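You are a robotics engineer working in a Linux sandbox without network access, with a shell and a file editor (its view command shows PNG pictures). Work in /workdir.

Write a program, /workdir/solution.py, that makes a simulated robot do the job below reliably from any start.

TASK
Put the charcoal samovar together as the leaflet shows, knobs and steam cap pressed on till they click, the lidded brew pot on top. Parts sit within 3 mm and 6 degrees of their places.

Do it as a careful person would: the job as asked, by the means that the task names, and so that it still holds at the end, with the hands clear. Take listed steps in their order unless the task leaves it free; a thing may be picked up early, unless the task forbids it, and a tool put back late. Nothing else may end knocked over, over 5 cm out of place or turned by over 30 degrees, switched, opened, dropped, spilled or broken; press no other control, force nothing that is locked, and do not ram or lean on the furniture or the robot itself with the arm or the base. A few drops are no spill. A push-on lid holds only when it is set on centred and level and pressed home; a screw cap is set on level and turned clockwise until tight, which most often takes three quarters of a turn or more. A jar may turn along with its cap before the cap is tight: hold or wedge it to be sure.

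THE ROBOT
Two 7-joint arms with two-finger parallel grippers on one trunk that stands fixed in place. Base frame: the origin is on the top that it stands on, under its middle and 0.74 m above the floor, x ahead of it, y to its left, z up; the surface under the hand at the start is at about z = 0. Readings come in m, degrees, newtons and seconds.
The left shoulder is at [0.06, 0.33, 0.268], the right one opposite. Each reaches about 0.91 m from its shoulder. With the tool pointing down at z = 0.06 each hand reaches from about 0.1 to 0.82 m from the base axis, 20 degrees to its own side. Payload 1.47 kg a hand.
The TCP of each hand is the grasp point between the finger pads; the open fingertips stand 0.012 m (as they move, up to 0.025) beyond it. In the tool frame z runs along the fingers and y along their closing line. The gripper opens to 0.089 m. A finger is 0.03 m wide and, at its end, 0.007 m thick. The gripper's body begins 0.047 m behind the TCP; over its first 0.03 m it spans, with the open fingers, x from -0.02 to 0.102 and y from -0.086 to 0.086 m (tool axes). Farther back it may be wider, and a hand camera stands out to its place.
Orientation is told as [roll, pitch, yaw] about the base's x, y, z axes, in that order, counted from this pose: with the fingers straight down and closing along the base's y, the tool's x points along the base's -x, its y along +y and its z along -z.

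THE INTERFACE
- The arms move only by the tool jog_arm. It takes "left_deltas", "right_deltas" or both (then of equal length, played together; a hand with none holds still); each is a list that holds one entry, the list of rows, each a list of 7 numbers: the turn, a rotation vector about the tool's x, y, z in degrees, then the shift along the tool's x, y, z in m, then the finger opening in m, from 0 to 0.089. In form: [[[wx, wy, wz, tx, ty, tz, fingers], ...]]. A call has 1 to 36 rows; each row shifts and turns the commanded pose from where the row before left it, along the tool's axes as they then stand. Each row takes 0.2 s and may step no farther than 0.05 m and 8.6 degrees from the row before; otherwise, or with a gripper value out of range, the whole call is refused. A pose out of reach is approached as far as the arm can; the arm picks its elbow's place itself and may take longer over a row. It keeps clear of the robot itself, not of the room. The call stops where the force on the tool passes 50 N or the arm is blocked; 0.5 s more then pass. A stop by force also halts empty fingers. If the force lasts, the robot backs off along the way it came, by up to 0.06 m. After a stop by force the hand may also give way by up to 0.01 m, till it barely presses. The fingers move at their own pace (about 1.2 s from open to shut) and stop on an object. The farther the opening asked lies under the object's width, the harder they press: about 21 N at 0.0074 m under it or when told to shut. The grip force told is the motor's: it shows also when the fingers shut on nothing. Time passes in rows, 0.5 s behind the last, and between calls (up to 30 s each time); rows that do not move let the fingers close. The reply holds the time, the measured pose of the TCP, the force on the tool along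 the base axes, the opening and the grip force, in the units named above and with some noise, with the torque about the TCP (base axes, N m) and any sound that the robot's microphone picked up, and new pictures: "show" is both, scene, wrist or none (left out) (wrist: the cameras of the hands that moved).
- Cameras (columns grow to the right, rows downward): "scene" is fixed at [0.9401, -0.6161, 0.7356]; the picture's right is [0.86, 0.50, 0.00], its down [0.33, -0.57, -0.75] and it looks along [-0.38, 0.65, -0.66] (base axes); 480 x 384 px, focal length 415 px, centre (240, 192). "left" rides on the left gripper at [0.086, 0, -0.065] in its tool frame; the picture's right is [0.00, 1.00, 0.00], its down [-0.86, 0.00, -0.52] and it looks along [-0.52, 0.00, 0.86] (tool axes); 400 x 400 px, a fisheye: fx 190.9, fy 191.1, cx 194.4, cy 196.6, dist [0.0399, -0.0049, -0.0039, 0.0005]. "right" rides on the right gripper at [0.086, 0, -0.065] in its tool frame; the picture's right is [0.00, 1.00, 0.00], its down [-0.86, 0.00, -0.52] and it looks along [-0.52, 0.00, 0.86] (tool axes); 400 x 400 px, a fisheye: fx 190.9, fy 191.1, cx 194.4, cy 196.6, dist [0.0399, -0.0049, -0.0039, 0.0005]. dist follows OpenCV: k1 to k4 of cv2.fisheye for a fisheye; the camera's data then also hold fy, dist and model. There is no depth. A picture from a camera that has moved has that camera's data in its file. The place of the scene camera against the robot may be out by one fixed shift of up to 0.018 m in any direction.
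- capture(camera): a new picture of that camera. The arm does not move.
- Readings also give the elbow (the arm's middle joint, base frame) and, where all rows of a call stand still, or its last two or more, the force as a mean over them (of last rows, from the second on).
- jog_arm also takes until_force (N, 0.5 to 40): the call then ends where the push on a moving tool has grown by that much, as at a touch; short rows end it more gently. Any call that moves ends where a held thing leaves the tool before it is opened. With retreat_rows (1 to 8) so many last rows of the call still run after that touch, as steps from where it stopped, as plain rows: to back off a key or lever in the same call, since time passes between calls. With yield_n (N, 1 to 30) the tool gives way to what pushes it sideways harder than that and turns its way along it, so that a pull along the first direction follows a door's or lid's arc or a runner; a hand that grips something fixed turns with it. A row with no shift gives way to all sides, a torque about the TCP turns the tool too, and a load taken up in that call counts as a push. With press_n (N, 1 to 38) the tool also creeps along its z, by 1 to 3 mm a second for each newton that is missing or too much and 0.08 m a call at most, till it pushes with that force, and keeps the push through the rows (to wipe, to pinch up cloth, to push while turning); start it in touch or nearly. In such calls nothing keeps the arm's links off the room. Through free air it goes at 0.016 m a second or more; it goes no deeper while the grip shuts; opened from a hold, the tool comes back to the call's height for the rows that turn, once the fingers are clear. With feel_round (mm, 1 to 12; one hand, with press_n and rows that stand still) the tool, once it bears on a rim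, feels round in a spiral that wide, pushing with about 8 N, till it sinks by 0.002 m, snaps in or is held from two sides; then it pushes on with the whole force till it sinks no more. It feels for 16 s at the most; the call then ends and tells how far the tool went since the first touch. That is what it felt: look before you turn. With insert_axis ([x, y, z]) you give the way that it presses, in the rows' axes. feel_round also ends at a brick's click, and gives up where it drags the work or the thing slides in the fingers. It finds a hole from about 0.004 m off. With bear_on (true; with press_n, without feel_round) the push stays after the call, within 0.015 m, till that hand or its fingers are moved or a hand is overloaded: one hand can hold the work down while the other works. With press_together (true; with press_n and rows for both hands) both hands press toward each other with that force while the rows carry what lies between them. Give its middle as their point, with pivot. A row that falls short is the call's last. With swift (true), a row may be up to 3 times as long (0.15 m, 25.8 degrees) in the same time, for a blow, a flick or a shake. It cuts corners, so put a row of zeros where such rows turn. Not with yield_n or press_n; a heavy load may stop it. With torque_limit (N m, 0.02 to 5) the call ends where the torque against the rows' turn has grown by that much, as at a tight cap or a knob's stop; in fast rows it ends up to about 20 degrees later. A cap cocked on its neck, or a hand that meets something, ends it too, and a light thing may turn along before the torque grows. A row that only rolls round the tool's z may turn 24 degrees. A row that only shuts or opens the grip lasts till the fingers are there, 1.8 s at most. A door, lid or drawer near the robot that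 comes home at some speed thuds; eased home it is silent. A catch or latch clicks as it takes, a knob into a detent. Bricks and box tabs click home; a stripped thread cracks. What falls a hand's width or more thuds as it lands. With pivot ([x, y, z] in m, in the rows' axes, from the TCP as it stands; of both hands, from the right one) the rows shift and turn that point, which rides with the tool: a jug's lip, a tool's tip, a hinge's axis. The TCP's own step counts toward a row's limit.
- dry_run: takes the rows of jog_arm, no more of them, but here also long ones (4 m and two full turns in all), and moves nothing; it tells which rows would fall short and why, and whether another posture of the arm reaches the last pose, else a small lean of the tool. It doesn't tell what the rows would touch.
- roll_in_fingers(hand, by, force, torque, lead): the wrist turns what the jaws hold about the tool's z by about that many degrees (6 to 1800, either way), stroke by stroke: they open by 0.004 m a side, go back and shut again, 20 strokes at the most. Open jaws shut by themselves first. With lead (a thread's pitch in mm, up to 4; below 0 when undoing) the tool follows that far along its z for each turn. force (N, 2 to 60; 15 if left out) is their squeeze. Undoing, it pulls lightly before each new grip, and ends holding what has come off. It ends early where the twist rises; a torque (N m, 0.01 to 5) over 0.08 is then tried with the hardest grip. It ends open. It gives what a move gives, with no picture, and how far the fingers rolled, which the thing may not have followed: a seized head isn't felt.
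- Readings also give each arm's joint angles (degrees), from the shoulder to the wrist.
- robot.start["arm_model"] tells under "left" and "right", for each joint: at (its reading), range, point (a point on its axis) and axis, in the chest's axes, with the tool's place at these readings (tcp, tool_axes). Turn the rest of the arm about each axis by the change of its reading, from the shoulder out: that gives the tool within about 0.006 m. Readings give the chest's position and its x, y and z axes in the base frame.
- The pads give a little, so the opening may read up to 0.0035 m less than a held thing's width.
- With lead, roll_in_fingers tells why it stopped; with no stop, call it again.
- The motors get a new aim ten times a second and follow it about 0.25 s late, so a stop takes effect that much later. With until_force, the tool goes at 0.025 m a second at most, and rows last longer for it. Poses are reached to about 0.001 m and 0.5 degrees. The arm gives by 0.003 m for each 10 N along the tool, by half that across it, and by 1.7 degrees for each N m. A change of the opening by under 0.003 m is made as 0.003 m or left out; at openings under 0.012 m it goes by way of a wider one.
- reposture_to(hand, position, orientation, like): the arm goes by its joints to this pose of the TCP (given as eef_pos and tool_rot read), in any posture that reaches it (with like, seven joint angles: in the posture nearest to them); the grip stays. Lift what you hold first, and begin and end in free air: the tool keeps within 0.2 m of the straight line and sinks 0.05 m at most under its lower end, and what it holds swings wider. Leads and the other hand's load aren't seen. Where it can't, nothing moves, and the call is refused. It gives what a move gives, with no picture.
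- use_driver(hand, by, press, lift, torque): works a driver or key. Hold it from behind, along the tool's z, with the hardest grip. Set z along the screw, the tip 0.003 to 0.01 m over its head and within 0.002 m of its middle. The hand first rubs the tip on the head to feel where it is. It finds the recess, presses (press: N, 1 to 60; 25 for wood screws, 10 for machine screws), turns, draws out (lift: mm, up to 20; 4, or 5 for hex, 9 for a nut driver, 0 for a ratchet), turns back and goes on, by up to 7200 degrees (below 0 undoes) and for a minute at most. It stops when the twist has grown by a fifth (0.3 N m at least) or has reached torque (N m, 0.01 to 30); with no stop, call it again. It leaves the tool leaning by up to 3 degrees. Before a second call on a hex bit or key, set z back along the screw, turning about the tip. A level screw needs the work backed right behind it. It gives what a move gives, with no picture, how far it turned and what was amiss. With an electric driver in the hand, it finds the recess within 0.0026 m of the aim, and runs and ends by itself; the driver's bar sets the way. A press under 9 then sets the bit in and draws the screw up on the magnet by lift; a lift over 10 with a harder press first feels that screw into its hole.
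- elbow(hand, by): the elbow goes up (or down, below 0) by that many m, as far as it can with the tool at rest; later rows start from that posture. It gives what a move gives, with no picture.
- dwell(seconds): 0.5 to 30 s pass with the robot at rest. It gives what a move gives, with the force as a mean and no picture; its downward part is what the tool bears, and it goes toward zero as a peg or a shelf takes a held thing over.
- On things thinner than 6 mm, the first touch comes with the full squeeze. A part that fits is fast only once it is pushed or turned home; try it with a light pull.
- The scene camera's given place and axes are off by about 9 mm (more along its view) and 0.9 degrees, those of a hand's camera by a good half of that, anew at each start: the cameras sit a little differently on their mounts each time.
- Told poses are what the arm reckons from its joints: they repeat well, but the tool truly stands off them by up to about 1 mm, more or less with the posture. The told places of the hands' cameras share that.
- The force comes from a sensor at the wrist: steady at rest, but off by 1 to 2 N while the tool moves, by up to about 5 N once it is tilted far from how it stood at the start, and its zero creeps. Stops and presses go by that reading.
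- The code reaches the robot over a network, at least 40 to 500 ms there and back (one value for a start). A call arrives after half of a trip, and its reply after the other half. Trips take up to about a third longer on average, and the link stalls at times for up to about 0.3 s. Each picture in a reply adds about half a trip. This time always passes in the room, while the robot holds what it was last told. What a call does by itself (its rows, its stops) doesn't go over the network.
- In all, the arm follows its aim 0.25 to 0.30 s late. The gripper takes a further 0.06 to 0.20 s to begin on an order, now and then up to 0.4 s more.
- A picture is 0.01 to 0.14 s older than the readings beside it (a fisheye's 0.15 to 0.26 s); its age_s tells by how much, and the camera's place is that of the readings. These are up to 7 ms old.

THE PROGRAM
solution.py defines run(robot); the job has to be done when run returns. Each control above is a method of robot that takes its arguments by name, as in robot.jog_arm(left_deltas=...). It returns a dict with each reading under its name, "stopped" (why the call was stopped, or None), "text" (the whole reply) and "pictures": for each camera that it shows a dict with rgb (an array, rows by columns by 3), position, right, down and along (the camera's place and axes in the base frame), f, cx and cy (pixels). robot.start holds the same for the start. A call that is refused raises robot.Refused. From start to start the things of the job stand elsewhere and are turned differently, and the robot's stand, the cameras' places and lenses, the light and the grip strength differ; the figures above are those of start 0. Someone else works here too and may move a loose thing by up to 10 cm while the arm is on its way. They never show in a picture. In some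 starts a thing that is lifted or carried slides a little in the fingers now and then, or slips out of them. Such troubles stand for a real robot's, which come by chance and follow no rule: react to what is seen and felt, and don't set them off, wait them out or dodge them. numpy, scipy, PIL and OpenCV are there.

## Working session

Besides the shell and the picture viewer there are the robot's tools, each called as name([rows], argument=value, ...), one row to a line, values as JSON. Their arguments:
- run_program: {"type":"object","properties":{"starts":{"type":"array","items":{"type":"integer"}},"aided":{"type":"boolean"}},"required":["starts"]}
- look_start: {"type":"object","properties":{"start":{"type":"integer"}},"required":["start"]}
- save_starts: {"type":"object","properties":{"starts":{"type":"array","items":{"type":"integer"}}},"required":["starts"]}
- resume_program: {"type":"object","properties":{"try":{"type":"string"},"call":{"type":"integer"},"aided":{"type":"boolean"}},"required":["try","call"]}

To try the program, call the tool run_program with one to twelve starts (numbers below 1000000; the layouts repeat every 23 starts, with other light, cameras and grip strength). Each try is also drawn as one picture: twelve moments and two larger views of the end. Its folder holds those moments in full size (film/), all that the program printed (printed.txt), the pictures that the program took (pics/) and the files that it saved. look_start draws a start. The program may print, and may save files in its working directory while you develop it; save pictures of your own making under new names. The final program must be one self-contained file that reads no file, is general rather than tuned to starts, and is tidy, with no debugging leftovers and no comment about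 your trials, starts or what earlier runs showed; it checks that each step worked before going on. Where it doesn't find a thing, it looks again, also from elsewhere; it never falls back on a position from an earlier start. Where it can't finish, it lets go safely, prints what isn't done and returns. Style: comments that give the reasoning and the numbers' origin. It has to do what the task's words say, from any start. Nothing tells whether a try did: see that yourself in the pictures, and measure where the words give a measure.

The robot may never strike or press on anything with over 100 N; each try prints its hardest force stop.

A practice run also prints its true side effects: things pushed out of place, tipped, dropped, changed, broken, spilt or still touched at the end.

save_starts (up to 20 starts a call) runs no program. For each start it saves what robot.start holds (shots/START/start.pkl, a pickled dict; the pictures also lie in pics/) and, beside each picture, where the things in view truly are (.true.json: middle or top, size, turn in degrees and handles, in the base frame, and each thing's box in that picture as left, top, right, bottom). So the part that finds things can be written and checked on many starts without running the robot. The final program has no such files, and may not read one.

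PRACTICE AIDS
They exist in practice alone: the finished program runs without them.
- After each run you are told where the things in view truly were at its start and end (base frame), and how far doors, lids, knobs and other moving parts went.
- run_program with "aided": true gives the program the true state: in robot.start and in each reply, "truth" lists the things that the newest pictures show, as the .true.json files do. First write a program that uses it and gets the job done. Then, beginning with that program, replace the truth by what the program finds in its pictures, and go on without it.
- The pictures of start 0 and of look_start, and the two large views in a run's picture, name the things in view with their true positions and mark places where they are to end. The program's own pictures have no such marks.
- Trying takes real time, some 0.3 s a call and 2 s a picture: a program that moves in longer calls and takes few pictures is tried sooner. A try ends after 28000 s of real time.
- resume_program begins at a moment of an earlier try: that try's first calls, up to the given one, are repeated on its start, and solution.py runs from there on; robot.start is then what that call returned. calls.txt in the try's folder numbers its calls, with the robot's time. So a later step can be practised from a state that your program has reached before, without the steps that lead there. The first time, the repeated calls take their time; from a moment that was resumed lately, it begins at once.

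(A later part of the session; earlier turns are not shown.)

```bash
cd /workdir; ls runs | tail -20; cat runs/041_start1160/say.txt | head -150
```

```text
034_start99
035_start95
036_start103
036_start104
036_start105
036_start106
036_start107
036_start108
036_start109
036_start110
036_start111
036_start112
038_start105
038_start106
039_start106
040_start106
041_start1159
041_start1160
041_start1163
041_start1164
[  24    29s] calibrated left [-2.3 -4.5  7.2] [-0.2  0.   0.1] [[0.68, 5941.64], [0.67, 1082.07]] d[-0.5 -0.4  0. ] yaw-0.1
[  47    71s] calibrated right [ 1.3  6.6 -5.4] [-0.4  0.  -0.4] [[0.64, 5671.35], [0.68, 986.81]] d[ 1.2 -0.9  0. ] yaw-0.2
[  47    71s]    samovar [507.6 -76.5  75. ] tilt 0 yaw -15
[  47    71s]    leaflet [186.9 -57.5 132.5] tilt 0 yaw 86
[  47    71s]    holders and rails [ 518.1 -380.7   19.5] tilt 0 yaw 91
[  47    71s]    board [ 518.1 -380.7    5. ] tilt 0 yaw 91
[  47    71s]    board [547.1 163.8   5. ] tilt 0 yaw 98
[  47    71s]    ring lid [412.2 277.2  24.4] tilt 11 yaw -130
[  47    71s]    flue [ 431.2 -495.3   71.5] tilt 0 yaw -6
[  47    71s]    brew pot [669.4  76.1  35.4] tilt 1 yaw 84
[  47    71s]    crown [531.2 297.2  22.8] tilt 20 yaw 0
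[  47    71s]    pot lid [617.3 195.7  22.6] tilt 1 yaw 8
[  47    71s]    tap key [ 630.6 -296.7   37. ] tilt 0 yaw 69
[  47    71s]    wooden grip [ 433.3 -365.    19.5] tilt 91 yaw 179
[  47    71s]    wooden grip [ 696.3 -355.9    9.7] tilt 93 yaw -14
[  47    71s]    lid knob [ 386.4 -433.1   20.5] tilt 9 yaw -15
[  47    71s]    lid knob [ 576.2 -370.    20.4] tilt 1 yaw 7
[  47    71s]    steam cap [ 519.5 -471.2   18.8] tilt 4 yaw -9
[  47    71s] -- step 0 wooden grip
[  58   126s] examine wooden grip [ 696.5 -356.3    9. ] merit 0.80 d[ 0.5 -0.3  0. ] yaw-0.5 tilt 0.2
[  58   126s] plan wooden grip seat right cost 4.3 lean 0 15 w 18.000000000000004 open 38 30 gcost 0.10
[  67   144s]   rest share 0.73 moved [-0.4 -0.2  0. ] [0.  0.1 0. ] d[-0.1  0.   0. ] yaw0.5 tilt 0.6
[  68   146s]   taken w 17.9 grip 25.6 hover d[-0.5 -0.2  0. ] yaw0.5 tilt 0.2
[  72   154s]   load share 0.79 moved [-0.8  0.4  0.2] [-0.1 -0.8 -0. ] d[-0.  -0.5 -0. ] yaw0.1 tilt -0.6
[  72   154s]   track True [[0.8, 966.67], [0.85, 173.72]] d[ 1.  -0.7  0. ] yaw-0.3
[  75   159s]   load share 0.67 moved [0. 0. 0.] [0. 0. 0.] d[ 0.2 -1.3  0.2] yaw-0.4 tilt 0.1
[  75   159s]   track True [[0.74, 910.53], [0.84, 172.79]] d[ 1.1 -0.9  0. ] yaw-0.3
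[  79   166s]     touch 3 short by [-0.3  0.2  8.3] F [-0.2  0.1  0.5]
[  90   180s]   track True [[0.65, 1299.4], [0.62, 242.91]] d[ 1.1 -0.7  0. ] yaw-0.1
[  90   180s]   sits True [0.1 0.1 0.5] deg 0.3 d[ 0.5 -0.1  0.1] yaw-0.4 tilt -0.1
[  90   180s] DONE wooden grip cpu 54
[  90   180s] -- step 1 wooden grip
[ 102   207s] examine wooden grip [ 433.2 -365.    19.1] merit 0.80 d[ 1.2 -1.   0.1] yaw-0.4 tilt 0.4
[ 102   207s] plan wooden grip seat right cost 0.5 lean 0 15 w 18.000000000000004 open 38 30 gcost 0.00
[ 110   221s]   rest share 0.74 moved [0.1 0.4 0. ] [-0.1 -0.1 -0. ] d[ 0.8 -0.2  0.1] yaw-0.4 tilt 0.4
[ 111   223s]   taken w 17.6 grip 25.9 hover d[ 0.  -0.3  0.1] yaw-0.2 tilt 0.4
[ 115   230s]   load share 0.74 moved [-0.3  0.4  0.9] [-0.1 -0.4 -0. ] d[ 0.5 -1.3 -0.9] yaw-0.1 tilt -0.4
[ 115   230s]   track True [[0.7, 1032.79], [0.7, 162.99]] d[ 2.1 -1.4  0. ] yaw-0.1
[ 117   233s]   load share 0.68 moved [0. 0. 0.] [0. 0. 0.] d[ 1.  -1.4 -0.8] yaw-0.1 tilt -0.1
[ 117   233s]   track True [[0.63, 984.61], [0.66, 169.8]] d[ 1.8 -1.6  0. ] yaw-0.0
[ 121   240s]     touch 3 short by [-0.   0.2  7.8] F [ 0.  -0.7  0.5]
[ 132   256s]   track True [[0.61, 1058.91], [0.63, 237.37]] d[ 1.5 -0.9  0. ] yaw-0.1
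[ 132   256s]   sits True [0.4 0.1 0.7] deg 0.6 d[ 1.3 -0.6  0.3] yaw0.4 tilt 0.2
[ 132   256s] DONE wooden grip cpu 59
[ 132   256s] -- step 2 tap key
[ 144   282s] examine tap key [ 630.7 -296.9   36.6] merit 0.70 d[ 0.7 -0.9 -0.4] yaw-0.4
[ 144   282s] plan tap key seat right cost 0.8 lean 10 10 w 31.8 open 52 44 gcost 0.50
[ 155   302s]   rest share 0.65 moved [-0.   0.1  0. ] [ 0.  -0.4  0. ] d[ 0.6 -0.9 -0.4] tilt 0.5/0 yaw-0.1
[ 156   304s]   taken w 31.9 grip 26.2 hover d[ 0.7 -0.8 -0.4] yaw-0.2
[ 160   310s]   load share 0.65 moved [-1.4  0.5  0.5] [-0.3 -0.4 -0. ] d[ 0.5 -0.6 -0.1] tilt 0.7/0 yaw0.0
[ 160   310s]   track True [[0.76, 1370.82], [0.75, 163.63]] d[ 1.8 -1.1  0. ] yaw-0.3
[ 162   316s]   load share 0.72 moved [-0.8 -0.1  0.4] [0.1 0.7 0. ] d[-0.3 -1.5 -1.3] tilt 1.0/1 yaw0.5
[ 162   316s]   track True [[0.63, 1122.07], [0.82, 184.79]] d[ 1.6 -1.   0. ] yaw-0.2
[ 165   321s]     touch 3 short by [-0.3  0.  21. ] F [-0.2 -1.  -0.5]
[ 166   324s]     touch 8 short by [-0.3 -0.1  6.4] F [-0.1 -1.3 -0.2]
[ 177   342s]   track True [[0.59, 888.19], [0.63, 195.72]] d[ 0.5 -1.3  0. ] yaw0.2
[ 177   342s]   sits True [-0.5  1.2 -0.4] deg 2.0 d[ 0.1 -0.6 -0.2] tilt 1.9/0 yaw-0.4
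[ 177   342s] DONE tap key cpu 65
[ 177   342s] -- step 3 flue
[ 185   357s] examine flue [ 430.9 -494.9   70. ] merit 0.71 d[0.9 0.1 0. ]
[ 185   357s] plan flue seat right cost 1.6 lean 30 30 w 32.0 open 52 44 gcost 0.20
[ 194   380s]   rest share 0.69 moved [-0.  -0.2 -0. ] [-0.1 -0.1 -0.1] d[ 0.1 -0.2  0. ] tilt 0.2/1
[ 195   382s]   taken w 31.6 grip 26.2 hover d[-0.4  0.1  0. ] tilt 0.0/1
[ 199   392s]   load share 0.53 moved [-6.2  0.2 -3.9] [ 0.1 -7.5  0. ] d[ 5.7 -5.2  0. ] tilt 7.6/0
[ 199   392s]   track True [[0.71, 635.29], [0.72, 47.81]] d[ 0.6 -0.8  0. ] yaw0.1
[ 202   399s]   load share 0.54 moved [0. 0. 0.] [0. 0. 0.] d[ 6.1 -6.3 -0.6] tilt 0.2/7
[ 202   399s]   track True [[0.76, 650.77], [0.8, 39.53]] d[ 0.2 -0.8  0. ] yaw0.1
[ 206   404s]     touch 3 short by [ 0.6 -0.3 28.4] F [ 0.4 -1.2  0.2]
[ 211   410s]     touch 3 short by [-1.   0.8 28. ] F [-0.1 -1.8  0.6]
[ 216   415s]     touch 3 short by [-0.7 -0.3 28. ] F [ 0.4 -0.7  0. ]
[ 221   420s]     touch 3 short by [-0.1 -0.2 28. ] F [ 0.4 -0.3  0.8]
[ 226   425s]     touch 3 short by [ 0.2 -0.7 27.8] F [ 0.6 -0.5  0.2]
[ 231   430s]     touch 3 short by [ 0.7 -0.4 27.3] F [ 0.1 -0.7  0.5]
[ 236   435s]     touch 3 short by [-0.5 -0.5 27.1] F [ 0.  -1.1  0.3]
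[ 241   440s]     touch 3 short by [ 0.3  0.  28.1] F [ 0.2 -1.  -0.6]
[ 246   446s]     touch 3 short by [-0.7 -1.3 27.4] F [ 0.2 -1.   0.9]
[ 251   451s]     touch 3 short by [ 0.7 -0.1 27.5] F [ 0.3 -1.   0.3]
[ 256   456s]     touch 3 short by [ 0.3 -0.6 27.8] F [ 0.7 -0.2  0.9]
[ 261   461s]     touch 3 short by [ 0.9 -0.2 25.8] F [ 0.8 -0.9 -0.8]
[ 264   464s]     touch 3 short by [ 0.  -0.5 26.8] F [-0.2 -1.5 -0.5]
[ 264   464s] Trying again: the flue does not go in.
[ 266   473s] HEARD thud
[ 266   473s] Trying again: the flue slipped out of the fingers.
[ 266   473s] -- step 3 flue
[ 278   491s] examine flue [ 504.5 -362.4   50.2] merit 0.04 d[-7.5 44.6 24.2] tilt 116.6/90
[ 278   491s] SOUGHT flue [ 511.8 -407.6   26.5]
[ 287   508s] examine flue [ 512.  -407.5   26.2] merit 0.82 d[ 0.  -0.5  0.2] tilt 89.8/90
[ 295   521s]   track True [[0.68, 1474.12], [0.62, 211.14]] d[ 0.5 -0.5  0. ] yaw0.2
[ 295   521s]   sits True [0.2 0.2 0.8] deg 0.2 d[ 1.1 -0.4  0.4] yaw0.4 tilt 0.1
[ 303   533s]   track True [[0.63, 1105.03], [0.67, 215.02]] d[ 1.2 -1.1  0. ] yaw-0.0
[ 303   533s]   sits True [0.  0.3 1.2] deg 0.3 d[ 0.7 -0.5  0.8] yaw0.1 tilt -0.3
[ 311   548s]   track True [[0.57, 925.21], [0.54, 204.07]] d[ 0.5 -1.3  0. ] yaw0.1
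[ 311   548s]   sits True [-0.5  1.4 -1. ] deg 1.0 d[ 0.1 -0.4 -0.8] tilt 0.8/0 yaw-0.3
[ 311   548s] CHECKED
[ 311   548s] plan flue ASIDE tilt 180 right cost 2.5 lean 33 60 w 32.0 open 52 44 gcost 0.46
[ 319   570s]   rest share 0.81 moved [-0.2 -0.4 -0.1] [ 0.1 -0.3  0.1] d[0.4 0.1 0. ] tilt 89.7/90
[ 320   572s]   taken w 30.8 grip 26.1 hover d[-0.1 -0.3  0.2] tilt 89.8/90
[ 324   586s]   load share 0.71 moved [-1.1  0.2 -1.1] [-0.1 -1.7  0.1] d[-0.6 -0.3  1.1] tilt 178.2/180
[ 326   591s]     touch 3 short by [-0.3  0.1  9.3] F [ 0.1 -0.6  0.5]
[ 328   594s]   put aside [ 530.3 -309.3   71.3] tilt 180
[ 328   594s] -- step 3 flue
[ 341   615s] examine flue [ 530.2 -309.1   70. ] merit 0.79 d[ 0.2 -0.1  0. ] tilt 180.0/180
[ 341   615s] plan flue seat right cost 0.2 lean 0 0 w 32.0 open 52 44 gcost 0.20
[ 350   628s]   rest share 0.82 moved [-0.6 -0.2 -0. ] [ 0.  -0.1  0. ] d[ 0.1 -0.6  0. ] tilt 179.9/180
[ 351   630s]   taken w 31.6 grip 26.0 hover d[-0.1 -1.1  0. ] tilt 180.0/180
[ 355   637s]   load share 0.70 moved [-1.2  1.   0. ] [-0.3 -0.4 -0. ] d[ 1.1 -0.8  0.4] tilt 179.4/180
[ 355   637s]   track True [[0.76, 1101.26], [0.61, 90.52]] d[ 1.2 -0.9  0. ] yaw0.1
[ 358   645s]   load share 0.57 moved [ 0.2 -0.  -1. ] [ 0.1 -0.2  0. ] d[ 0.8 -1.6  0.8] tilt 179.7/180
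[ 358   645s]   track True [[0.73, 1076.87], [0.68, 128.57]] d[ 0.8 -1.1  0. ] yaw0.1
[ 362   652s]     touch 3 short by [0.8 1.  8.4] F [-0.3 -0.5  0.5]
[ 372   670s]   track True [[0.72, 2343.42], [0.67, 275.77]] d[ 0.3 -0.4  0. ] yaw0.1
[ 372   670s]   sits True [-0.1  0.7 -0. ] deg 0.1 d[ 0.8 -0.3  0.4] tilt 0.1/180
[ 372   670s] DONE flue cpu 97
[ 372   670s] -- step 4 ring lid
[ 380   685s] examine ring lid [411.8 277.4  24.1] merit 0.72 d[-1.2 -0.6  0.1] tilt 10.9/11 yaw-0.8
[ 380   685s] plan ring lid seat left cost 0.2 lean 6 10 w 43.2 open 63 55 gcost 0.00
[ 388   704s]   rest share 0.57 moved [ 0.1 -0.  -0. ] [-0.2 -0.1 -0.4] d[-0.4 -0.1  0.1] tilt 10.7/11 yaw-0.6
[ 389   705s]   taken w 42.8 grip 25.6 hover d[-0.4 -0.   0.1] tilt 10.9/11 yaw-0.9
[ 393   713s]   load share 0.66 moved [-0.2 -0.2  0.5] [-0.4  0.1 -0.5] d[-1.5  0.3 -0.7] tilt 0.2/0 yaw-0.5
[ 393   713s]   track True [[0.59, 943.09], [0.74, 89.27]] d[-1.   0.7  0. ] yaw0.4
[ 396   717s]   load share 0.60 moved [0. 0. 0.] [0. 0. 0.] d[-1.3  0.3 -1.1] tilt 0.2/0 yaw-0.5
[ 396   717s]   track True [[0.58, 882.15], [0.8, 95.39]] d[-1.2  0.6  0. ] yaw0.3
[ 400   728s]     touch 3 short by [-0.5 -0.6  7. ] F [ 0.3 -0.9  0.1]
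[ 414   747s]   track True [[0.62, 2474.71], [0.67, 259.54]] d[-1.3 -0.1  0. ] yaw0.4
[ 414   747s]   sits True [-0.6  0.2 -0.6] deg 1.7 d[-1.6 -0.2 -0.6] tilt 0.3/0 yaw-1.3
[ 414   747s] DONE ring lid cpu 113
[ 414   747s] -- step 5 steam cap
[ 425   773s] examine steam cap [ 510.5 -476.2   18.9] merit 0.80 d[ 0.5 -0.2 -0.1]
[ 425   773s] plan steam cap seat right cost 2.6 lean 20 20 w 16.8 open 37 29 gcost 0.10
[ 436   802s]   rest share 0.46 moved [ 0.7  0.  -0.2] [-0.   0.1  0. ] d[-0.5  0.3 -0.2] tilt 0.1/0
[ 437   804s]   taken w 16.8 grip 26.1 hover d[-1.  -0.4 -0.1]
[ 440   809s]   load share 0.62 moved [0. 0. 0.] [0. 0. 0.] d[ 0.8  0.5 -0.5] tilt 0.2/0
[ 440   809s]   track True [[0.67, 1052.22], [0.69, 170.63]] d[ 0.5 -0.3  0. ] yaw0.4
[ 443   814s]   load share 0.77 moved [-1.6  0.   0.2] [-0.   0.6  0. ] d[ 0.4 -0.7 -0.5] tilt 0.3/0
[ 443   814s]   track True [[0.64, 1063.42], [0.64, 154.4]] d[ 0.4 -1.2  0. ] yaw-0.0
[ 447   820s]     touch 3 short by [-0.1 -0.3  8.9] F [-0.4 -0.3  1.3]
[ 454   834s]     touch 3 short by [0.6 0.4 5.6] F [-0.3 -0.6  1.4]
[ 458   839s] HEARD snap
[ 459   840s]      press [519.8 -35.1 199.8] [-0.3 -0.6  1.4] stopped in row 9 (right hand): the force on the tool changed by as much as was asked; the commanded pose now lies on the row's line, as far along as the tool got
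[ 459   840s]      press [519.6 -35.4 199.6] [ 0.  -0.2  5.9] 
[ 459   840s]      press [519.6 -35.1 199.5] [ 0.  -0.7 11.2] 
[ 459   840s]      press [520.2 -35.2 199.2] [-0.3  0.  15.9] 
[ 459   840s]      press [520.  -35.2 198. ] [ 0.8  0.5 17.7] 
[ 459   840s]      press [519.3 -35.1 199.8] [-0.4 -0.4  0.5] 
[ 460   842s] DONE steam cap cpu 131
[ 460   842s] -- step 6 lid knob
[ 473   869s] examine lid knob [ 554.1 -387.5   19.4] merit 0.00 d[-89.9  -5.5  -1.6] tilt 90.0/0
[ 473   869s] SOUGHT lid knob [ 644.1 -383.    21.3]
[ 485   892s] examine lid knob [ 644.3 -382.8   20.5] merit 0.80 d[ 0.3 -0.8 -0.5]
[ 485   892s] plan lid knob seat right cost 2.0 lean 20 20 w 19.6 open 40 32 gcost 0.11
```

```bash
cd /workdir; wc -l src/*.py; cat build.sh dev.sh
```

```text
   268 src/10_geometry.py
    65 src/20_hand.py
   145 src/30_things.py
   319 src/40_sight.py
   253 src/45_find.py
   213 src/50_arm.py
   176 src/55_scene.py
   334 src/60_plan.py
   495 src/70_job.py
  2268 total
#!/bin/bash
cd /workdir; python3 - <<'P'
import glob
open('sol.py','w').write('\n\n'.join(open(f).read().rstrip('\n')+'\n' for f in sorted(glob.glob('src/*.py'))))
P
#!/bin/bash
cd /workdir; ./build.sh; cat sol.py tmp/harness.py > solution.py
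```

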